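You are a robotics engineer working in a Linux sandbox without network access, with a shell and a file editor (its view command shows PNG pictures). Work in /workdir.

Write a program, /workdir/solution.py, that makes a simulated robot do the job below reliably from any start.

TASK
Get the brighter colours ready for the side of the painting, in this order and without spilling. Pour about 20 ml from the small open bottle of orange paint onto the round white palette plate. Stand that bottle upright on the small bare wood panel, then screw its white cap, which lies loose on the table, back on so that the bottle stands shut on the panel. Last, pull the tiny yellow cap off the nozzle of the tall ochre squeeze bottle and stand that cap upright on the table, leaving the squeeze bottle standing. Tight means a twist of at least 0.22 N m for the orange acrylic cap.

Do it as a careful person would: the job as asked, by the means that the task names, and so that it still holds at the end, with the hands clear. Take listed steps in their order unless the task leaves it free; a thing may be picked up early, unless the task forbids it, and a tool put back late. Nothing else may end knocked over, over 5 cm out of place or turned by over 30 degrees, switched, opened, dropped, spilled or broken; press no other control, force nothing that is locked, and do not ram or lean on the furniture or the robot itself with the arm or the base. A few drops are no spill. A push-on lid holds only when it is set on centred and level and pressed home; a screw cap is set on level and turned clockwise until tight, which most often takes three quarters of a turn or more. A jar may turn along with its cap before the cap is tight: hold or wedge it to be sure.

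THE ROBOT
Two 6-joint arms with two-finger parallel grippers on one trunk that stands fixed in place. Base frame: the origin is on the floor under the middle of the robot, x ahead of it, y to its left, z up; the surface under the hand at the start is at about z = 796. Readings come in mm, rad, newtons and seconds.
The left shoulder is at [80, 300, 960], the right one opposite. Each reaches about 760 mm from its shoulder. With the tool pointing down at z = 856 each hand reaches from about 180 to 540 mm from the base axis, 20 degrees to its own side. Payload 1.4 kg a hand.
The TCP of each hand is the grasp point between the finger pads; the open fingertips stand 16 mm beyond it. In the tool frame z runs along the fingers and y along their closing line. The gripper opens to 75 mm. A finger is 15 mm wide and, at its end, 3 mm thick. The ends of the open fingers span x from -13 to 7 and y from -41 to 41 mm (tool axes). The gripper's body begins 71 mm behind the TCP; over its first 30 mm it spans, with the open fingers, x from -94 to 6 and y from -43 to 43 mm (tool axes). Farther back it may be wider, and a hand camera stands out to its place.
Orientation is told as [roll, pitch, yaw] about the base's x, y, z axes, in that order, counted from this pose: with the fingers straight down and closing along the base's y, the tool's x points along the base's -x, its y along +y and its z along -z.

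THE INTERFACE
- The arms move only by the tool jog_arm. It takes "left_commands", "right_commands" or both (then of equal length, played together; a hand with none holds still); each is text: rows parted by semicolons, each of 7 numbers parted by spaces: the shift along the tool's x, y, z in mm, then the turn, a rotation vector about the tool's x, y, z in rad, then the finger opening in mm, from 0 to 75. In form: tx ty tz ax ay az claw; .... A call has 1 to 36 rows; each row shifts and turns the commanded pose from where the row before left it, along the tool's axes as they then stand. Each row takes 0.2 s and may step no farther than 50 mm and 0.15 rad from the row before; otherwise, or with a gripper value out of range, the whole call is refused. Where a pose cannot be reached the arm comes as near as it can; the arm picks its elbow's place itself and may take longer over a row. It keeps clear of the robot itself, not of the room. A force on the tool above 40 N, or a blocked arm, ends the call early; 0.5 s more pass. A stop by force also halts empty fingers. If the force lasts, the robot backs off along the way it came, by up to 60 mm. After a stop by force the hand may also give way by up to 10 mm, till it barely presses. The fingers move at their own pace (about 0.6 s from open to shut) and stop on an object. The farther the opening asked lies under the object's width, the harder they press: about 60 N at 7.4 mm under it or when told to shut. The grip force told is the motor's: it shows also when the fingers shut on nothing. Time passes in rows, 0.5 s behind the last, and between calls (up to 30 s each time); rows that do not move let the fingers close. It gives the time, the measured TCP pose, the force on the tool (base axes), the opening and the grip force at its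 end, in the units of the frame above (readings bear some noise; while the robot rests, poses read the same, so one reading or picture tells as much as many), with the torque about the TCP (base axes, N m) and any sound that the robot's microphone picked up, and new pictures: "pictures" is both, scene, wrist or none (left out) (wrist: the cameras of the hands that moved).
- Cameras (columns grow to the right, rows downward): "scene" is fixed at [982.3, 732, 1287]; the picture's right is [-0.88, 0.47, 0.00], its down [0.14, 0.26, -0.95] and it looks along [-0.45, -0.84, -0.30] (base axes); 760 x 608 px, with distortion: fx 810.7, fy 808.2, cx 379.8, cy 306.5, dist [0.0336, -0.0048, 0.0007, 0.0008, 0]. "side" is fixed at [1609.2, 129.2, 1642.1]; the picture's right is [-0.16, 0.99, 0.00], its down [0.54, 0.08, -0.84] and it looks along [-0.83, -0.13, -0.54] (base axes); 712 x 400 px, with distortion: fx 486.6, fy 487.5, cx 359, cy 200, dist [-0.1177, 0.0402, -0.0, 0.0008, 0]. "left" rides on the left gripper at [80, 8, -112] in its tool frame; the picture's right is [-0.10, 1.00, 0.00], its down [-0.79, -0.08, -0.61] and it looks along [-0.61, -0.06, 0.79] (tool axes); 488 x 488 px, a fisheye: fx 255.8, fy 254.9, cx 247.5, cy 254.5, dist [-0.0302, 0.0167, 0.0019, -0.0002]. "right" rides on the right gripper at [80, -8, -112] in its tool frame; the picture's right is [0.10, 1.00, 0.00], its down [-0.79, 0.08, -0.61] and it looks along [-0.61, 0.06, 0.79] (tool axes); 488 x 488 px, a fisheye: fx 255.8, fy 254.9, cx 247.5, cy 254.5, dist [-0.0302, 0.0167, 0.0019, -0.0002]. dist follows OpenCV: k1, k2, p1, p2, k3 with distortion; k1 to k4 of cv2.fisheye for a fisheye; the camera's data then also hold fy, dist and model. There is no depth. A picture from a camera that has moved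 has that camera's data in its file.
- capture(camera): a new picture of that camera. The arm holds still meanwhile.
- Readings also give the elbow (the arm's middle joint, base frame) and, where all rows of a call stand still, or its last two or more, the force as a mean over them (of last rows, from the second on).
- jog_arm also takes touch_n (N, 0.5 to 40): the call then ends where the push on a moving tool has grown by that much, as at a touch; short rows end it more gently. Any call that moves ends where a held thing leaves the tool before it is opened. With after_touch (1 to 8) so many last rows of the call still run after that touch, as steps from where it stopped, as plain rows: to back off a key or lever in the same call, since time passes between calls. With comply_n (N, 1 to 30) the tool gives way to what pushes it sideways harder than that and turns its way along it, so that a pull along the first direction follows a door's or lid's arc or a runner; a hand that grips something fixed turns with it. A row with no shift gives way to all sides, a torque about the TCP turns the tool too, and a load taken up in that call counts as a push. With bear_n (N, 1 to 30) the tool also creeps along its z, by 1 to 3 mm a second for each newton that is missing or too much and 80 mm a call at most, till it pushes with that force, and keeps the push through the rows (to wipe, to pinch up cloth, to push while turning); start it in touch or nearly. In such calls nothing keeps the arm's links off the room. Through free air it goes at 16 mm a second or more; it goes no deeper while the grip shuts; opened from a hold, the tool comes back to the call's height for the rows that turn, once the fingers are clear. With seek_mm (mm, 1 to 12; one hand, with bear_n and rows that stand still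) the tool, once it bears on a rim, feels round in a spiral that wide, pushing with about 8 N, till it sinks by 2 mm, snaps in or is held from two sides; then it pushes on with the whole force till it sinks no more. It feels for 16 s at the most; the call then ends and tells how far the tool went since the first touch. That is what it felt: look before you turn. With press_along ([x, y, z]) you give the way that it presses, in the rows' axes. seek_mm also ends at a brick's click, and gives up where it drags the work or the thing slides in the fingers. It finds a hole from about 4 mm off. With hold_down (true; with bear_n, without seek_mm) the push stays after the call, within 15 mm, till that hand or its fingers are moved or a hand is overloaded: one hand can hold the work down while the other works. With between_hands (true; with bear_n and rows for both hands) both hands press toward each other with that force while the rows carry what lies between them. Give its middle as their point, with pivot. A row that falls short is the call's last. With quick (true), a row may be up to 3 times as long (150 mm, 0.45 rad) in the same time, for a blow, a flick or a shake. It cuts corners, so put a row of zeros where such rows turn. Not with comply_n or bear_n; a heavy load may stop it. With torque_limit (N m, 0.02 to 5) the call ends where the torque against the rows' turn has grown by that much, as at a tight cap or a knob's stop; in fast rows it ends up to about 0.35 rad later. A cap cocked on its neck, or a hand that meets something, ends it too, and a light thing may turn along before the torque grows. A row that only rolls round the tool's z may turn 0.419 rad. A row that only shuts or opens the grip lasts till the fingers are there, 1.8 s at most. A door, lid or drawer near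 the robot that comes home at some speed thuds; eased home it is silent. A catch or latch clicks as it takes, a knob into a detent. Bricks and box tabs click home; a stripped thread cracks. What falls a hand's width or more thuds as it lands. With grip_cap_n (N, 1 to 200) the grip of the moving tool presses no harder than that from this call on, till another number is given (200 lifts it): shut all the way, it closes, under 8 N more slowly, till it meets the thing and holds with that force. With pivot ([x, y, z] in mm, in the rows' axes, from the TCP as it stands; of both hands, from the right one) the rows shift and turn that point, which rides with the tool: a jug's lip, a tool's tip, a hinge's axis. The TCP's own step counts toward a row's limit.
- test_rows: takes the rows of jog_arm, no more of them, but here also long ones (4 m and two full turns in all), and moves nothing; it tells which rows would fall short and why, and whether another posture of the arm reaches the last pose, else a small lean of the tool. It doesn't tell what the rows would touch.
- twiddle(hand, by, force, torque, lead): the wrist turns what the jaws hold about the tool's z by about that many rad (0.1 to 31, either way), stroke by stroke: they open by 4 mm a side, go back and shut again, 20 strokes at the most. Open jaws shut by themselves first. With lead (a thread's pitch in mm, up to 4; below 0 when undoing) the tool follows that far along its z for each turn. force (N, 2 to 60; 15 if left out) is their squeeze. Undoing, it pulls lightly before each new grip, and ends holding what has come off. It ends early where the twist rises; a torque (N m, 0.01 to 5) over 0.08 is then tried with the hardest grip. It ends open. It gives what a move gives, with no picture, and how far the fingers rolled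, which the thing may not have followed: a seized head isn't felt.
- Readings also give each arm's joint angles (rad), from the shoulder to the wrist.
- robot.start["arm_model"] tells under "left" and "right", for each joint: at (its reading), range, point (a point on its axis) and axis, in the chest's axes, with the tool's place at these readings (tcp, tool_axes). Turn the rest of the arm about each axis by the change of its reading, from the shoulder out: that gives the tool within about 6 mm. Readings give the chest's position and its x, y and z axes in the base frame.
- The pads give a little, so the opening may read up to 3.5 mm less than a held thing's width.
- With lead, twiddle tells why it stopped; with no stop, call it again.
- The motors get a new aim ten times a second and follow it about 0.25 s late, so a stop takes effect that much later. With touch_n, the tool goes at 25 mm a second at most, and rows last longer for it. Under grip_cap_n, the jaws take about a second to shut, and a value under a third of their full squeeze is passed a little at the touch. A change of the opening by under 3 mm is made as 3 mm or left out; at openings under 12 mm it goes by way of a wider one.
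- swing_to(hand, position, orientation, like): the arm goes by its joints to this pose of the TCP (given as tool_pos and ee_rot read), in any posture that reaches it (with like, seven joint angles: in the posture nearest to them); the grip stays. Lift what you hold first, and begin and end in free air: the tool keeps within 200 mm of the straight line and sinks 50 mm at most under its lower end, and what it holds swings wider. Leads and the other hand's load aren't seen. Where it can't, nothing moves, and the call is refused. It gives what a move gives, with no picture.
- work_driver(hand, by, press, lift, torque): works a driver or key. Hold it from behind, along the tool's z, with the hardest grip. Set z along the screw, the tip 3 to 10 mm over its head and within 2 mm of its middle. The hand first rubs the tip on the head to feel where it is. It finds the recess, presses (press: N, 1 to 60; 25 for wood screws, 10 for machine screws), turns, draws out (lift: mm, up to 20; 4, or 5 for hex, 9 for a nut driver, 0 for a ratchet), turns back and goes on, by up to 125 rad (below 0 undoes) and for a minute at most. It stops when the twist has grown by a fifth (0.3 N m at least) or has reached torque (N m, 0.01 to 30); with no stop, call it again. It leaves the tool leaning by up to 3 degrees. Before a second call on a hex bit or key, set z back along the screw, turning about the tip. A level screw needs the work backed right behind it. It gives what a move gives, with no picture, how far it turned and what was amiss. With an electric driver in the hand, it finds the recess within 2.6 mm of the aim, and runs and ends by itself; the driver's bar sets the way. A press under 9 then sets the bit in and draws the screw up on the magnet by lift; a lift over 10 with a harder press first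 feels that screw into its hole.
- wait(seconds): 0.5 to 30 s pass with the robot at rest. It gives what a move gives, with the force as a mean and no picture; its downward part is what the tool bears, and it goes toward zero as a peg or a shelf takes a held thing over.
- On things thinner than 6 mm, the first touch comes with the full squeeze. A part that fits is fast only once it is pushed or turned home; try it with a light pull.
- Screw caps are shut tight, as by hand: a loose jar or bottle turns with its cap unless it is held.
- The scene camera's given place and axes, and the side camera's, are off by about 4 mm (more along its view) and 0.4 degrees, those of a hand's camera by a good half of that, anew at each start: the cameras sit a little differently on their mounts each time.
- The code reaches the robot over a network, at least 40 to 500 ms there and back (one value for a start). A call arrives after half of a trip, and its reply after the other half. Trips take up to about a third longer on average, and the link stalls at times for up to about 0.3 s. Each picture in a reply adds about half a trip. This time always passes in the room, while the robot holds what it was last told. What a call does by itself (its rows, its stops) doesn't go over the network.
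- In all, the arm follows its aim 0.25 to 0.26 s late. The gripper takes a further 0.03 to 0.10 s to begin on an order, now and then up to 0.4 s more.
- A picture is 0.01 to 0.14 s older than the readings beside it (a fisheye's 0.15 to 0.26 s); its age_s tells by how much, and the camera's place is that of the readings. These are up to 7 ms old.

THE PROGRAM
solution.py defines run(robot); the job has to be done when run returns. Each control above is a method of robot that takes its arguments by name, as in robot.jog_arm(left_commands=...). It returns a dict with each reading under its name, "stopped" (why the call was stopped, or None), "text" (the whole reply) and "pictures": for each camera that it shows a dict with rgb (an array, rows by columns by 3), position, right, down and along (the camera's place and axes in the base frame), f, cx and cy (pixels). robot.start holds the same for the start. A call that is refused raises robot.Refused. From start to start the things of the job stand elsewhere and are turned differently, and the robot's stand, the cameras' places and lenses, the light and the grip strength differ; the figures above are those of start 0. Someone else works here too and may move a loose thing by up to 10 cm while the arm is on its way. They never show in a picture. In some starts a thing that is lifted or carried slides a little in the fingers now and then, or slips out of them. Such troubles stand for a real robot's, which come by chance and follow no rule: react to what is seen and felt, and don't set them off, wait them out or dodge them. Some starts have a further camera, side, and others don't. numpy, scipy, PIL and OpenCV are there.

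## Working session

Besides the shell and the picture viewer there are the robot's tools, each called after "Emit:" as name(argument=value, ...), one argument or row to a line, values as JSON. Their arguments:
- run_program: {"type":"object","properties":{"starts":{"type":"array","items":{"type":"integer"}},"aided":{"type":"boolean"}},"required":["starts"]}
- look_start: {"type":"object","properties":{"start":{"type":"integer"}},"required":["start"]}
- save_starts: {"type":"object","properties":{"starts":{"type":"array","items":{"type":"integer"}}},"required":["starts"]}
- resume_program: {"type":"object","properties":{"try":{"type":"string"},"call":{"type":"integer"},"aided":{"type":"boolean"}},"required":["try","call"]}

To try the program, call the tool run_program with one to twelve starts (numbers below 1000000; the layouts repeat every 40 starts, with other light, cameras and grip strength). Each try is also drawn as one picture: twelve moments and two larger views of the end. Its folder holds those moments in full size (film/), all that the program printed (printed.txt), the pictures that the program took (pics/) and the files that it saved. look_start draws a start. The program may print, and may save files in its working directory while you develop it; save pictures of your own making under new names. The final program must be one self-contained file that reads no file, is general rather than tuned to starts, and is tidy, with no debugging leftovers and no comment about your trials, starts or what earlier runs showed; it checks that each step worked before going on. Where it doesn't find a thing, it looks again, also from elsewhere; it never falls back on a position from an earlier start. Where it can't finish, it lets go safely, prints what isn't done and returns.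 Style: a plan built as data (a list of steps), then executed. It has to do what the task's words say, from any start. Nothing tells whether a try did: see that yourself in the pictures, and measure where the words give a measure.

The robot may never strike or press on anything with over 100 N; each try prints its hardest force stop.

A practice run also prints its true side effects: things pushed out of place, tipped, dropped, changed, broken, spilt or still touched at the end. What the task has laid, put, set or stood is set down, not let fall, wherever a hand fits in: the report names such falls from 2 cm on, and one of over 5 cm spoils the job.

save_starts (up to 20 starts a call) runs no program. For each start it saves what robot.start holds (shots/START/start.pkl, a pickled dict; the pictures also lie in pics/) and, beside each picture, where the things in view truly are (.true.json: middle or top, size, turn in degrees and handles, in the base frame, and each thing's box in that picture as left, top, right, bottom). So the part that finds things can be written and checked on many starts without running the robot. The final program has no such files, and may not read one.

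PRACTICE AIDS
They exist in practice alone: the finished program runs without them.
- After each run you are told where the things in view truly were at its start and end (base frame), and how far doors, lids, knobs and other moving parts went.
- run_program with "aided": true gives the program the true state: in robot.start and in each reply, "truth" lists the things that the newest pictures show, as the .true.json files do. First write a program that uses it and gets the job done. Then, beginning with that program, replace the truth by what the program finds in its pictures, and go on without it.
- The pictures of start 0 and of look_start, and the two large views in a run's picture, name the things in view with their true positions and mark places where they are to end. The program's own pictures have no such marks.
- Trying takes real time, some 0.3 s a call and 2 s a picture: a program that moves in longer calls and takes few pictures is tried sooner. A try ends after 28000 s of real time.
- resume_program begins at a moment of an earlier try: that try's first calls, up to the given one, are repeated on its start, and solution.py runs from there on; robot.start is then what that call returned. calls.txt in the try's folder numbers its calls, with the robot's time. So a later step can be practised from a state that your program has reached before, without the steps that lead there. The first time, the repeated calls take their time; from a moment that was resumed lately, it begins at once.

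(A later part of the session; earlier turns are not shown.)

View /workdir/v/a.png

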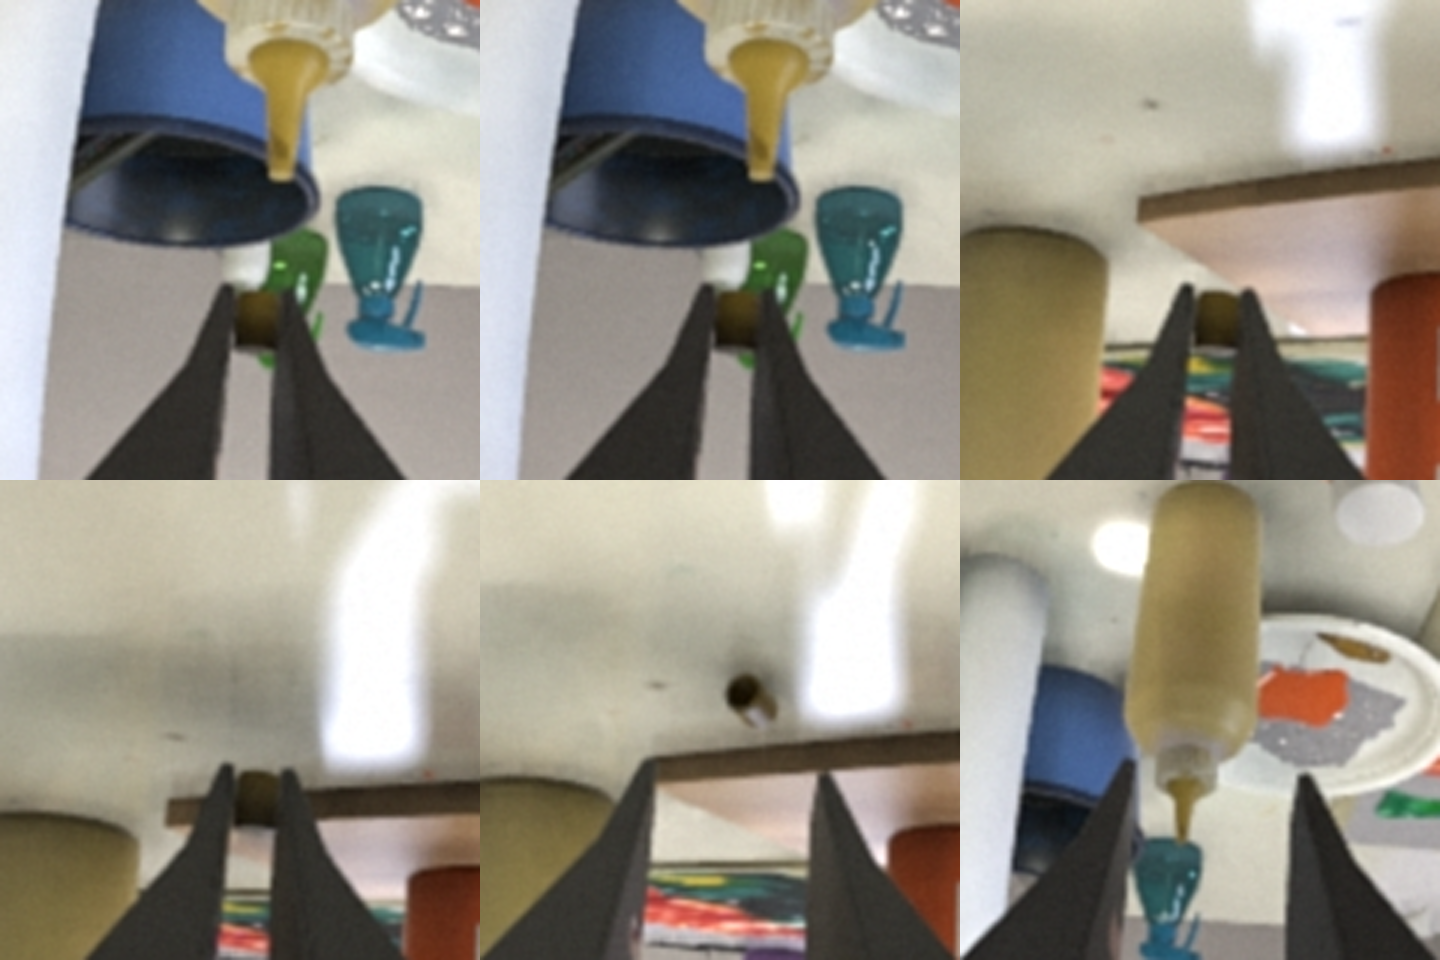

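```bash
cd /workdir; wc -l src/*.py; cat src/60_job.py
```

```text
  117 src/00_head.py
   83 src/10_kin.py
  193 src/20_view.py
  230 src/30_shapes.py
  270 src/40_belief.py
  196 src/50_arm.py
  153 src/60_job.py
  241 src/70_bottle.py
  236 src/80_caps.py
   72 src/90_run.py
 1791 total


# ---------------------------------------------------------------- the robot at work

# Poses from which the right hand's camera overlooks the table: position, heading, dip.
LOOKOUTS = [((400, -270, 1080), 0, 60), ((420, -130, 1060), -25, 50), ((440, -340, 1060), 15, 72),
            ((470, -170, 1080), -50, 55), ((380, -100, 1080), 20, 60), ((520, -180, 1100), -20, 45),
            ((350, -200, 1100), -30, 70)]


class Job:
    """The robot, what it knows, and the moves and looks that all steps share."""

    def __init__(self, robot):
        self.robot, self.belief = robot, Belief()
        self.sight = Sight(self.belief)
        self.arms = {hand: Arm(robot, hand, self.belief) for hand in HANDS}
        self.left, self.right = self.arms["left"], self.arms["right"]
        self.space = Space(self.belief, self.arms)
        self.fixed = [name for name in ("scene", "side") if name in robot.start["pictures"]]
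        self.left_home = shifted(self.left.tool, 80 * UP)
        self.poured, self.free_spot = 0.0, None

    def look(self, camera):
        picture = self.robot.capture(camera=camera)["pictures"][camera]
        return self.sight.open_view(camera, picture, self.arms[camera].gap if camera in HANDS else None)

    def carried(self):
        return [name for name, holder in self.belief.holder.items() if holder]

    def standing(self, *names):
        return [name for name in names if not self.belief.holder.get(name)]

    def travel(self, arm, goal, pace=25.0):
        """Go to a goal round all things, after a look whether the bottles stand where they did."""
        view = self.look("scene")
        for name in self.standing("bottle", "squeeze"):
            self.sight.notice(view, name)
        arm.go(*self.space.route(arm.hand, goal), pace=pace)

    def lookouts(self):
        """Go to each free lookout in turn and give the view from there."""
        for position, heading, dip in LOOKOUTS:
            tool = pose(position, aim(heading, dip))
            room, margin = self.space.room("right", tool)
            if room > 35 and margin > 0.1:
                self.travel(self.right, tool)
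                yield self.look("right")

    def make_way(self):
        next(self.lookouts(), None)

    def is_there(self, name, position, view):
        """Whether a view, or else a fixed camera, shows a thing at about this position."""
        seen = self.sight.notice(view, name) or any(self.sight.notice(self.look(camera), name)
                                                    for camera in self.fixed)
        return seen and np.linalg.norm(self.belief.at(name) - position) < 15

    def find(self, name, hand="right"):
        """Make sure where a thing is: near its last place from here, else anywhere from the lookouts."""
        for camera in dict.fromkeys([hand, "right", *self.fixed]):
            if name in self.sight.sure and self.sight.notice(self.look(camera), name):
                return
        self.sight.forget(name)
        if not any(self.sight.notice(view, name) for view in self.lookouts()):
            raise Failed(f"the {name} was not found")

    def merits(self, arm, ways, enough=40, **rules):
        """For ways (lists of tool poses): their room up to enough, and more for a bent elbow."""
        joints, margin = self.belief.readings_for(arm.hand, ways)
        margin, elbow = margin.min(1), joints[..., 2].min(1)
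        room, reached = margin * 400 - 100, margin > 0
        if reached.any():
            room[reached] = np.minimum(self.space.room(arm.hand, ways[reached], **rules)[0].min(1),
                                       400 * (margin[reached] - 0.03))
        ease = 10 * np.minimum(margin, 0.4) + 30 * np.minimum(elbow, 1.1)
        return np.minimum(room, enough) + 0.05 * np.minimum(room, 100) + ease

    def best(self, arm, ways, costs, purpose, enough=40, **rules):
        """The index of the way with most merit after its cost."""
        index = np.argmax(self.merits(arm, np.array(ways), enough, **rules) - costs)
        room, margin = self.space.room(arm.hand, np.array(ways[index]), **rules)
        if room.min() < -12 or margin.min() < 0:
            raise Failed(f"there is no room to {purpose}")
        return index

    def approach(self, arm, name, way, within):
        """Go along the three poses that way() gives for a thing, with a look at each.

        If the thing is gone from its place, back out and return False.
        """
        passed = []
        for stage, (tolerance, leeway) in enumerate(((12, 40), (5, 20), (within, 10))):
            if stage:
                arm.go(way()[stage], pace=12)
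            for _ in range(4):
                before = self.belief.at(name)
                there = self.sight.notice(self.look(arm.hand), name)
                if not there or np.linalg.norm(self.belief.at(name) - before) > leeway:
                    if passed:
                        arm.go(*passed[::-1], pace=12)
                    return False
                if arm.off(way()[stage]) < tolerance:
                    break
                arm.settle(way()[stage], 0.8 * tolerance)
            passed.append(arm.tool)
        return True

    def holds(self, name):
        return not self.right.emptied and abs(self.right.gap + 1 - 2 * THINGS[name].shape.radius) < 3.5

    def check_hold(self, name):
        """See how a carried thing now sits in the right hand; give the view."""
        if not self.holds(name):
            raise Failed(f"the {name} slipped out of the fingers")
        view = self.look("right")
        for sigma in (spread(0.5, 0.5), spread([4, 0.5, 4], [1, 5, 1]), spread([8, 0.5, 8], [2, 12, 2])):
            self.belief.loosen(name, sigma)
            if self.sight.track(view, name):
                break
        return view

    def release(self, arm, name, floor, opening):
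        """Open the fingers round a thing that stands at height floor."""
        arm.grip(opening, 20)
        middle = self.belief.at(name) * [1, 1, 0] + (floor + THINGS[name].shape.height / 2) * UP
        self.belief.put(name, pose(middle), spread([4, 4, 1.5], 0.3))


def survey(job):
    """Find all things, and calibrate the right arm on the way."""
    names = [name for name in THINGS if name != "tip"]
    views = [job.sight.open_view(camera, job.robot.start["pictures"][camera], OPEN)
             for camera in [*job.fixed, *HANDS]]
    for view in views:
        if view.name != "left":
            for name in names:
                if view.name == "right" or name != "cap":
                    job.sight.notice(view, name)
    job.right.go(shifted(job.right.tool, 90 * UP - 20 * level(0)))
    for count, view in enumerate(job.lookouts(), 1):
        for name in names:
            job.sight.notice(view, name)
        if count >= 3 and job.sight.sure >= set(names):
            break
    for name in sorted({"roll", "pail"} - job.sight.sure):       # the arm may have hidden them at first
        view = job.look("scene")
        job.sight.forget(name)
        if not job.sight.notice(view, name) and name in job.belief.base:
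            job.sight.track(view, name)
    missing = {"bottle", "squeeze", "plate", "panel", "cap"} - job.sight.sure
    if missing:
        raise Failed("not found: " + ", ".join(sorted(missing)))
```

```bash
cd /workdir; cat src/80_caps.py src/90_run.py
```

```text
# ---------------------------------------------------------------- the two caps

# How a cap is taken from above: the tool's dips (the best first), the fingers' opening and force,
# the point of the tool that comes to lie on the cap's axis, and how far over its rim.
Pinch = namedtuple("Pinch", "dips opening force point rise")
PINCHES = {"cap": Pinch((50,), 50, 30, (0, 0, 10), 11.7),
           "tip": Pinch((46, 39, 32, 25), 32, 15, (6.5, 0, 14.8), 2)}
TABLE_DIP = 44                      # with less, the hand's camera would touch the table
SEAT_DEPTH = 9.0                    # how far the white cap sinks over the neck before it is turned
SEAT_TRIES = (0, -1.5, 1.5, -3, 3, 0, -4.5, 4.5, -2, 2)   # mm along the camera's view, where it errs most
HANDS_APART = 120                   # degrees between the hands' headings; with less they touch
SCREW_DIPS, SCREW_FORCE, SCREW_OPENING = (50, 60), 50, 42
SNUG_TWIST, TIGHT_TWIST = 0.35, 0.55    # N m
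GIVE = 16                           # degrees by which the two arms yield to that twist, at most
TIP_PULL = 3.0                      # newtons


def pinched(name, foot, heading, dip):
    """The tool pose at which the fingers lie round a cap that stands on foot."""
    pinch, axes = PINCHES[name], aim(heading, dip)
    return pose(foot + pinch.rise * UP - axes @ pinch.point, axes)


def from_above(tool):
    """Tool poses that lead from above to a given one."""
    back = -unit(tool[:3, 2] * [1, 1, 0])
    return [shifted(tool, 65 * UP + 35 * back), shifted(tool, 24 * UP + 8 * back), tool]


def pinch_cap(job, name, host, rim):
    """Close the right hand on a cap whose rim() goes with the place of the thing named host."""
    arm, pinch, shape = job.right, PINCHES[name], THINGS[name].shape
    trials = [(heading, dip) for heading in range(-80, 101, 5) for dip in pinch.dips]
    costs = np.array([0.4 * (pinch.dips[0] - dip) for _, dip in trials])
    for _ in range(4):
        job.find(host)
        ways = [from_above(pinched(name, rim(), *trial)) for trial in trials]
        index = job.best(arm, ways, costs, f"reach the {name}", opening=pinch.opening, ignore=("table", host))
        arm.opening = pinch.opening
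        job.travel(arm, ways[index][0])
        if job.approach(arm, host, lambda: from_above(pinched(name, rim(), *trials[index])), 1.4):
            arm.grip(0, pinch.force)
            if job.holds(name):
                job.belief.put(name, pose(rim() + UP * shape.height / 2), spread(1.5, 1), "right")
                return
            arm.grip(pinch.opening)
            arm.go(*from_above(arm.goal)[1::-1], pace=12)
    raise Failed(f"the fingers did not close on the {name}")


def mouth(job):
    return carry(job.belief.place("bottle"), UP * BOTTLE.height / 2)


def take_cap(job):
    if job.belief.holder["cap"]:
        return
    if np.linalg.norm(job.belief.at("cap") - mouth(job)) < 35:
        job.belief.loosen("cap", spread(6, 3))
        if job.sight.track(job.look("right"), "cap"):
            return
    pinch_cap(job, "cap", "cap", lambda: foot_of(job, "cap"))
    if job.free_spot is None:
        job.free_spot = job.belief.at("cap") * [1, 1, 0] + TABLE_Z * UP
    job.right.go(shifted(job.right.goal, 30 * UP), pace=8)
    job.check_hold("cap")


def free_headings(job):
    """The right hand's headings, falling, at which it stays clear of the left hand on the bottle."""
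    return range(120, min(int(heading_of(job.left.tool)) + HANDS_APART, 70), -5)


def seat_cap(job):
    """Lower the cap over the neck; if it lands on the lip, try a little farther back or ahead."""
    if not job.belief.holder["cap"]:
        return

    def over_mouth(height, heading, ahead=0):
        return stood(job, "cap", mouth(job) + height * UP + ahead * level(heading), heading)

    def sunk():
        return mouth(job)[2] - foot_of(job, "cap")[2] > 0.6 * SEAT_DEPTH

    arm, headings = job.right, free_headings(job)
    ways = [[over_mouth(height, heading) for height in (30, -SEAT_DEPTH)] for heading in headings]
    heading = headings[job.best(arm, ways, -0.15 * np.array(headings), "set the cap on",
                                enough=20, ignore=("table", "bottle", "left"))]
    job.travel(arm, over_mouth(30, heading), pace=15)
    for height in (30, 15, 6):
        arm.go(over_mouth(height, heading), pace=10)
        job.sight.track(job.check_hold("cap"), "bottle")
    for ahead in SEAT_TRIES:
        arm.go(over_mouth(8, heading), over_mouth(5, heading, ahead), pace=5)
        arm.settle(over_mouth(5, heading, ahead), 1)
        arm.go(over_mouth(-SEAT_DEPTH - 4, heading, ahead), pace=4)
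        job.check_hold("cap")
        if sunk():
            return
    arm.go(over_mouth(30, heading), pace=10)
    raise Failed("the cap did not sink over the neck")


def choose_stroke(job):
    """The tool's dip, and the first and last heading of a wide clockwise stroke that has room."""
    headings, strokes = free_headings(job), {}
    for dip in SCREW_DIPS:
        ways = np.array([from_above(pinched("cap", mouth(job) - SEAT_DEPTH * UP, heading, dip))[1:]
                         for heading in headings])
        merits = job.merits(job.right, ways, enough=20, opening=SCREW_OPENING,
                            ignore=("table", "bottle", "cap", "left"))
        for first in range(len(headings)):
            for last in range(first + 5, min(first + 15, len(headings))):
                width = 22 * np.log(last - first)
                strokes[dip, headings[first], headings[last]] = merits[first:last + 1].min() + width
    return max(strokes, key=strokes.get)


def screw_cap(job):
    """Turn the cap by strokes of the whole arm round its axis, and at the end by small steps.

    It is tight once it stands the twist from a new grip without turning along.
    """
    arm, belief = job.right, job.belief
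    dip, first, last = choose_stroke(job)
    snug, idle = False, []

    def round_cap(headings, push=0):
        return [pinched("cap", foot_of(job, "cap") - push * UP, heading, dip) for heading in headings]

    def twist():
        return arm.reply["right_wrist_torque"][2] - np.median(idle[:3] or [0])

    job.release(arm, "cap", foot_of(job, "cap")[2], SCREW_OPENING)
    arm.go(*round_cap([heading_of(arm.tool)]), pace=10)
    problem = "the cap did not get tight"
    for _ in range(int(900 / (first - last))):
        arm.go(*round_cap(np.linspace(heading_of(arm.tool), first, 10)))
        job.sight.track(job.look("right"), "cap")
        arm.settle(round_cap([first])[0], 2.5)
        arm.grip(0, SCREW_FORCE)
        if not job.holds("cap"):
            problem = "the fingers missed the cap"
            break
        if snug:
            for heading in range(first - 2, last - 1, -2):
                arm.go(*round_cap([heading], 3))
                if twist() > TIGHT_TWIST:
                    break
            snug = twist() > SNUG_TWIST
            if twist() > TIGHT_TWIST and first - heading <= GIVE:
                print(f"The white cap is tight: it stood a twist of {twist():.2f} N m.")
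                problem = None
                break
        else:
            arm.go(*round_cap([first - 2], 6))
            stopped = arm.follow(round_cap(range(first - 4, last - 1, -2), 6), torque_limit=SNUG_TWIST)
            snug = stopped or twist() > SNUG_TWIST
            idle += [] if snug else [arm.reply["right_wrist_torque"][2]]
        arm.grip(SCREW_OPENING)
        belief.loosen("cap", spread(1, 0.2))
    arm.grip(SCREW_OPENING)
    arm.go(*from_above(arm.goal)[1::-1], pace=12)
    if problem:
        raise Failed(problem)


def let_go_of_bottle(job):
    arm = job.left
    arm.grip(OPEN)
    arm.go(*side_way(foot_of(job, "bottle"), heading_of(arm.tool), "left")[1::-1], pace=12)
    job.travel(arm, job.left_home)
    check_on_panel(job)


def pull_tip(job):
    arm = job.right
    if job.belief.holder.get("tip"):
        return
    for _ in range(3):
        pinch_cap(job, "tip", "squeeze",
                  lambda: carry(job.belief.place("squeeze"), UP * (SQUEEZE.height / 2 - TIP.height)))
        grasp = arm.goal
        arm.go(shifted(grasp, 8 * UP), pace=1.5, load=TIP_PULL)
        arm.go(shifted(grasp, 30 * UP), pace=3, load=0)
        if job.holds("tip"):
            view = job.look("right")
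            fits = [fit_outline(view, SQUEEZE, shifted(job.belief.seen(view, "squeeze"), rise * UP), spread(4, 2))
                    for rise in (0, arm.tool[2, 3] - grasp[2, 3])]
            standing, lifted = (fit.share if fit else 0 for fit in fits)
            if standing >= lifted:
                job.check_hold("tip")
                return
            arm.go(grasp, pace=3)
        job.release(arm, "tip", TABLE_Z + SQUEEZE.height - TIP.height, PINCHES["tip"].opening)
        arm.go(*from_above(grasp)[1::-1], pace=12)
    raise Failed("the yellow cap did not come off")


def stand_cap(job, name):
    """Stand a cap that the right hand holds on the table, near where the white cap lay."""
    arm, belief, shape = job.right, job.belief, THINGS[name].shape
    dip = max(np.degrees(np.arcsin(-belief.in_hand(name)[2, 2])), TABLE_DIP)

    def over_spot(height, spot, heading):
        axes = aim(heading, dip)
        place = pose(axes=axes) @ belief.in_hand(name)
        return pose(spot + height * UP - place[:3, 3] - (shape.hull(place)[:, 2].min() - place[2, 3]) * UP, axes)

    spots = [job.free_spot] + [job.free_spot + 20 * level(heading) for heading in range(0, 360, 60)]
    trials = [(spot, heading) for spot in spots for heading in range(-80, 101, 10)]
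    costs = np.array([0.5 * np.linalg.norm(spot - job.free_spot) for spot, _ in trials])
    trial = trials[job.best(arm, [from_above(over_spot(0, *trial)) for trial in trials], costs,
                            f"stand the {name} on the table", opening=PINCHES[name].opening, ignore=("table",))]
    job.travel(arm, over_spot(50, *trial), pace=15)
    for height in (50, 12):
        arm.go(over_spot(height, *trial), pace=10)
        job.check_hold(name)
    arm.settle(over_spot(8, *trial), 2)
    for depth in (3, 7, 11, 15):
        arm.go(over_spot(-depth, *trial), pace=3)
        ahead = arm.tool[2, 3] - arm.goal[2, 3]
        if ahead > 4:
            break
    arm.go(shifted(arm.goal, (ahead - 1.5) * UP), pace=3)
    job.release(arm, name, TABLE_Z, PINCHES[name].opening)
    arm.go(shifted(arm.goal, 25 * UP), pace=8)
    if not job.sight.track(job.look("right"), name):
        raise Failed(f"the {name} does not stand upright")


def withdraw(job):
    job.right.go(shifted(job.right.goal, 50 * UP), pace=15)
    job.make_way()


# ---------------------------------------------------------------- the plan

# back: how many steps to go back after a failure; steps that are done already pass at once.
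Step = namedtuple("Step", "title action arguments back")
PLAN = [
    Step("find the things", survey, {}, 0),
    Step("take the orange bottle", take_bottle, {}, 0),
    Step("pour 20 ml on the plate", pour, {"millilitres": 20}, 1),
    Step("stand the bottle on the panel", stand_bottle, {}, 2),
    Step("hold the bottle with the left hand", hold_bottle, {}, 0),
    Step("take the white cap", take_cap, {}, 0),
    Step("set the white cap on the neck", seat_cap, {}, 1),
    Step("screw the white cap tight", screw_cap, {}, 2),
    Step("let go of the bottle", let_go_of_bottle, {}, 0),
    Step("pull the yellow cap off", pull_tip, {}, 0),
    Step("stand the yellow cap on the table", stand_cap, {"name": "tip"}, 1),
    Step("take the hands away", withdraw, {}, 0),
]
SETBACKS = 5


def recover(job):
    """After a setback: open the right hand if it has lost its load, and draw it back."""
    arm, belief = job.right, job.belief
    for name in job.carried():
        if not job.holds(name):
            arm.load = 0
            job.release(arm, name, THINGS[name].floor, OPEN if name == "bottle" else PINCHES[name].opening)
            belief.loosen(name, spread([6, 6, 1], 0))
            back = -level(heading_of(arm.goal))
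            arm.go(shifted(arm.goal, 70 * back + 10 * UP if name == "bottle" else 20 * back + 40 * UP), pace=12)


def put_down(job):
    """Give up safely: set down what is carried and take both hands away."""
    for name in job.carried():
        if name == "bottle":
            stand_bottle(job)
        else:
            stand_cap(job, name)
    if job.left.opening < OPEN:
        let_go_of_bottle(job)
    withdraw(job)


def attempt(job, title, action, arguments):
    """Do one step; tell whether it worked."""
    try:
        action(job, **arguments)
    except (Failed, job.robot.Refused) as error:
        print(f"Could not {title}: {error}.")
        return False
    return True


def run(robot):
    job, index, setbacks = Job(robot), 0, 0
    while index < len(PLAN):
        step = PLAN[index]
        if attempt(job, step.title, step.action, step.arguments):
            index += 1
            continue
        setbacks += 1
        attempt(job, "draw back", recover, {})
        if setbacks > SETBACKS:
            attempt(job, "let go safely", put_down, {})
            print("Not done:", "; ".join(later.title for later in PLAN[index:]) + ".")
            return
        index -= step.back
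    print("All done.")
```

```bash
cd /workdir; cat src/50_arm.py src/00_head.py
```

```text
# ---------------------------------------------------------------- moving an arm

FRICTION = np.radians([0.18, 0.09, 0.07, 0.17, 0.2, 0.25])   # how far a joint trails its command,
FRICTION_GAIN = np.radians([0, 0.95, 1, 1.6, 0, 0]) / 1e3    # and how much more for each mm of lever
FRICTION_ONSET = 0.003                                       # rad of way in which that builds up
STIFFNESS = np.array([80, 80, 50, 10, 10, 10]) * 1e3         # N mm for each rad
BIAS_RANGE = 60.0                                            # mm of way for which a correction holds
LOAD_POINT = pose([30, 0, 8])
ROW_SHIFT, ROW_TURN, CALL_ROWS = 45.0, 0.14, 36


def steps_between(a, b, shift, turn):
    change = difference(b, a)
    return max(1, int(np.ceil(max(np.linalg.norm(change[:3]) / shift, np.linalg.norm(change[3:]) / turn))))


def trace(poses, shift, turn):
    """Poses along the straight ways through the given ones, the first left out."""
    return np.concatenate([between(a, b, steps_between(a, b, shift, turn))
                           for a, b in zip(poses[:-1], poses[1:])])


class Arm:
    """One soft arm: brings its TCP to true poses by making up for friction, load and offsets."""

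    def __init__(self, robot, hand, belief):
        self.robot, self.hand, self.belief = robot, hand, belief
        self.opening, self.load, self.emptied = OPEN, 0.0, False
        self.read(robot.start)
        self.rest_here()

    def read(self, reply):
        self.reply, self.gap = reply, reply[self.hand + "_finger_gap"]
        self.emptied = self.emptied or "left the tool" in (reply.get("stopped") or "")
        self.joints = solve(self.hand, read_pose(reply, self.hand))[0]
        self.belief.moved(self.hand, self.joints)

    def rest_here(self):
        """Take the present pose for the commanded one, as the robot does after a stop."""
        self.command, self.goal, self.aimed = forward(self.hand, self.joints), self.tool, self.joints
        self.drag, self.bias = np.zeros(6), np.zeros(6)

    @property
    def tool(self):
        return self.belief.tool(self.hand)

    def lead(self, joints, load):
        """By how much the joints' commands must lead them, against friction and a load."""
        heights = (forward(self.hand, joints + 1e-4 * np.eye(7, 6)) @ LOAD_POINT)[:, 2, 3]
        levers = (heights[:6] - heights[6]) / 1e-4
        return (FRICTION + FRICTION_GAIN * np.abs(levers)) * self.drag + load * levers / STIFFNESS

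    def send(self, commands, rest=1, **options):
        """Command these poses, then rest for some rows; return why the arm stopped, or None."""
        commands = trace([self.command, *commands], ROW_SHIFT, ROW_TURN)
        commands = list(commands) + [commands[-1]] * rest
        for first in range(0, len(commands), CALL_ROWS):
            rows = []
            for command in commands[first:first + CALL_ROWS]:
                step = difference(inverse(self.command) @ command, pose())
                rows.append(" ".join(f"{value:.5f}" for value in [*step, self.opening]))
                self.command = command
            self.read(self.robot.jog_arm(**{self.hand + "_commands": "; ".join(rows)}, **options))
            if self.reply["stopped"]:
                self.rest_here()
                return self.reply["stopped"]
        if "out of reach" in self.reply["text"]:       # the robot has given up part of the command
            self.command = forward(self.hand, self.joints + self.lead(self.joints, self.load))
        return None

    def follow(self, tools, load=None, **options):
        """Go through true poses, one a row, while the load in newtons changes to a new one."""
        load, commands = self.load if load is None else load, []
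        for tool, weight in zip(tools, np.linspace(self.load, load, len(tools) + 1)[1:]):
            self.bias *= np.exp(-np.linalg.norm(difference(tool, self.goal)[:3]) / BIAS_RANGE)
            joints = self.belief.readings_for(self.hand, nudge(tool, self.bias))[0]
            self.drag = np.clip(self.drag + (joints - self.aimed) / FRICTION_ONSET, -1, 1)
            self.goal, self.aimed = tool, joints
            joints = np.clip(joints + self.lead(joints, weight), JOINT_LOW + 0.04, JOINT_HIGH - 0.02)
            commands.append(forward(self.hand, joints))
        self.load = load
        return self.send(commands if len(commands) > 2 else between(self.command, commands[-1], 3), **options)

    def go(self, *goals, pace=25.0, **options):
        """Go straight to each goal in turn, by pace mm a row."""
        stopped = self.follow(trace([self.goal, *goals], pace, pace / 250), **options)
        if stopped:
            raise Failed(f"the {self.hand} arm was stopped: {stopped}")

    def off(self, goal):
        """How far the TCP is from a goal, in mm, with each degree of turn counted as one."""
        change = difference(goal, self.tool)
        return max(np.linalg.norm(change[:3]), np.degrees(np.linalg.norm(change[3:])))

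    def settle(self, goal, within=1.2, tries=4):
        """Work off the rest of the error, in free air."""
        for _ in range(tries):
            if self.off(goal) > within:
                self.bias += 0.7 * difference(self.goal, self.tool)
                self.go(goal, pace=10)

    def grip(self, opening, force=200):
        self.opening = opening
        self.send([self.command], rest=4, grip_cap_n=force)
        self.emptied = False


# ---------------------------------------------------------------- keeping clear

CLEARANCE = 30.0


class Space:
    """Measures the room round an arm and finds ways through it."""

    def __init__(self, belief, arms):
        self.belief, self.arms = belief, arms
        self.random = np.random.default_rng(0)

    def spheres(self, hand, tools, joints, opening):
        """Spheres round an arm, its hand and what that carries."""
        belief, own = self.belief, [hand_spheres(opening)]
        for name in belief.base:
            if belief.holder[name] == hand:
                shape = THINGS[name].shape
                reach = max(shape.height / 2 - 0.8 * shape.radius, 0)
                centres = carry(belief.in_hand(name), np.linspace(-reach, reach, 5)[:, None] * UP)
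                own.append(np.column_stack([centres, np.full(5, shape.radius)]))
        own = np.vstack(own)
        centres = tools[..., None, :3, 3] + own[:, :3] @ np.swapaxes(tools[..., :3, :3], -1, -2)
        own = np.concatenate([centres, 0 * centres[..., :1] + own[:, 3:]], -1)
        return np.concatenate([arm_spheres(hand, joints), own], -2)

    def room(self, hand, tools, opening=None, ignore=()):
        """At each tool pose: the least clearance, and the rad left to the nearest joint limit."""
        belief = self.belief
        joints, margin = belief.readings_for(hand, tools)
        spheres = self.spheres(hand, tools, joints + belief.part(hand + " joints"),
                               opening or self.arms[hand].gap)
        centres, radii = spheres[..., :3], spheres[..., 3]
        gaps = np.full(radii.shape, 200.0) if "table" in ignore else centres[..., 2] - PANEL_Z
        for name in belief.base:
            if name not in ignore and not belief.holder[name]:
                away = np.linalg.norm(centres[..., :2] - belief.at(name)[:2], axis=-1)
                for radius, top in THINGS[name].bulk:
                    out = away - radius - min(belief.doubt(name), 20)
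                    up = centres[..., 2] - TABLE_Z - top
                    gaps = np.minimum(gaps, np.where((out > 0) & (up > 0), np.hypot(out, up), np.maximum(out, up)))
        for other, arm in self.arms.items():
            if other != hand and other not in ignore:
                for *centre, radius in self.spheres(other, arm.tool, solve(other, arm.tool)[0], arm.gap):
                    gaps = np.minimum(gaps, np.linalg.norm(centres - centre, axis=-1) - radius)
        gaps[..., 3:] = np.minimum(gaps[..., 3:], np.maximum(centres[..., 3:, 0] - 130, centres[..., 3:, 2] - 1050))
        return (gaps - radii).min(-1), margin

    def waypoints(self, hand, ends, count):
        """Random free poses near the way between two. They differ from that way in heading, not in lean."""
        random, way = self.random, np.concatenate([ends.repeat(3, 0), between(*ends, 10)])
        points = way[random.integers(0, len(way), 8 * count)]
        points[:, :3, 3] += random.normal([-20, 0, 60], [80, 70, 60], (8 * count, 3)) * random.uniform(
            0.3, 1.3, (8 * count, 1))
        points[:, :3, :3] = rot(random.normal(0, 0.3, (8 * count, 1)) * UP) @ points[:, :3, :3]
        room, margin = self.room(hand, points)
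        return points[(room > CLEARANCE) & (margin > 0.1)][:count]

    def route(self, hand, goal):
        """Poses to go through to a goal: the cheapest path in a net of random waypoints."""
        ends = np.array([self.arms[hand].tool, goal])
        room, margin = self.room(hand, ends)
        at_ends, least_margin = np.minimum(room, CLEARANCE) - 3, min(margin.min() - 0.02, 0.06)

        def lack(ways):
            """For each straight way, by how much its clearance falls short of what it has to have."""
            tools = np.array([between(a, b, 16) for a, b in ways])
            gone = np.linalg.norm(tools[:, :, None, :3, 3] - ends[:, :3, 3], axis=-1)
            needed = np.minimum((at_ends + 0.2 * np.maximum(gone - 15, 0)).min(-1), CLEARANCE)
            room, margin = self.room(hand, tools)
            return np.maximum(needed - room, 400 * (least_margin - margin)).max(1).clip(0)

        for count, tolerance in ((0, 0), (60, 3), (200, 10), (400, 20)):
            points = np.concatenate([ends, self.waypoints(hand, ends, count)]) if count else ends
            lengths = np.linalg.norm(points[:, None, :3, 3] - points[:, :3, 3], axis=-1)
            linked = lengths <= np.sort(lengths)[:, min(count, 12), None]
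            linked[:2] = True
            pairs = np.argwhere(np.triu(linked | linked.T, 1))
            lacks, costs = np.zeros_like(lengths), np.zeros_like(lengths)
            lacks[tuple(pairs.T)] = lack(points[pairs])
            costs[tuple(pairs.T)] = (60 + lengths + 20 * lacks + 2 * lacks ** 2)[tuple(pairs.T)]
            onward, path = dijkstra(costs, directed=False, indices=1, return_predecessors=True)[1], [0]
            while path[-1] != 1:
                path.append(onward[path[-1]])
            if (lacks + lacks.T)[path[:-1], path[1:]].max() <= tolerance:
                return points[path[1:]]
        raise Failed(f"no clear way for the {hand} arm")
"""Pour orange paint on the palette, shut its bottle on the panel, uncap the squeeze bottle.

The arms' readings are some degrees off the truth, so a Kalman filter learns the joint
offsets and the cameras' mounts from the room's straight lines and from the outlines of
the things, and tracks those things. PLAN, at the end of the file, lists the steps.

Lengths are in mm and poses are 4 x 4 matrices in the base frame, unless told otherwise.
"""
from collections import namedtuple
from copy import copy

import cv2
import numpy as np
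from scipy.sparse.csgraph import dijkstra
from scipy.spatial.transform import Rotation

HANDS = ("left", "right")
UP = np.array([0.0, 0.0, 1.0])
TABLE_Z, PAINTING_Z, PANEL_Z = 800.0, 805.0, 809.0
OPEN = 75.0


class Failed(Exception):
    """A step did not have its effect."""


# ---------------------------------------------------------------- geometry

def unit(v):
    v = np.asarray(v, float)
    return v / (np.linalg.norm(v, axis=-1, keepdims=True) + 1e-12)


def ramp(x, a, b):
    """0 at a, 1 at b, and constant beyond them."""
    return np.clip((x - a) / (b - a), 0, 1)


def band(x, a, b, c, d):
    return np.minimum(ramp(x, a, b), ramp(x, d, c))


def rot(vector):
    vector = np.array(vector, float)
    return Rotation.from_rotvec(vector.reshape(-1, 3)).as_matrix().reshape(vector.shape + (3,))


def rotvec(matrix):
    return Rotation.from_matrix(matrix).as_rotvec()


def pose(position=(0, 0, 0), axes=np.eye(3)):
    position, axes = np.asarray(position, float), np.asarray(axes, float)
    result = np.zeros(np.broadcast_shapes(position.shape[:-1], axes.shape[:-2]) + (4, 4))
    result[..., :3, :3], result[..., :3, 3], result[..., 3, 3] = axes, position, 1
    return result


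def inverse(a):
    return np.linalg.inv(a)


def carry(a, points):
    """Points given in frame a, in the frame that a is given in."""
    return np.asarray(points, float) @ a[:3, :3].T + a[:3, 3]


def nudge(a, change):
    """Shift a pose by change[:3] and turn it in place by change[3:]."""
    return pose(a[:3, 3] + change[:3], rot(change[3:]) @ a[:3, :3])


def difference(a, b):
    """The change that nudges b to a."""
    return np.r_[a[:3, 3] - b[:3, 3], rotvec(a[:3, :3] @ b[:3, :3].T)]


def shifted(a, by):
    return pose(a[:3, 3] + by, a[:3, :3])


def swung(a, centre, vector):
    """A pose turned about a point."""
    turn = rot(vector)
    return pose(centre + turn @ (a[:3, 3] - centre), turn @ a[:3, :3])


def between(a, b, count):
    """Evenly spaced poses from a (left out) to b."""
    change, share = difference(b, a), np.arange(1, count + 1)[:, None] / count
    return pose(a[:3, 3] + share * change[:3], rot(share * change[3:]) @ a[:3, :3])


def level(heading):
    """The level unit vector at a heading in degrees."""
    return np.array([np.cos(np.radians(heading)), np.sin(np.radians(heading)), 0])


def aim(heading, dip):
    """Axes of a tool that points along a heading, dip degrees below level, jaws level."""
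    along = level(heading) * np.cos(np.radians(dip)) - UP * np.sin(np.radians(dip))
    across = level(heading + 90)
    return np.column_stack([np.cross(across, along), across, along])


def heading_of(tool):
    return np.degrees(np.arctan2(tool[1, 2], tool[0, 2]))


def lean(a):
    """Degrees between a frame's z axis and the vertical."""
    return np.degrees(np.arccos(np.clip(a[2, 2], -1, 1)))


def spread(shift, turn):
    """Standard deviations of a pose from mm and degrees."""
    return np.r_[np.broadcast_to(shift, 3), np.radians(np.broadcast_to(turn, 3))]
```

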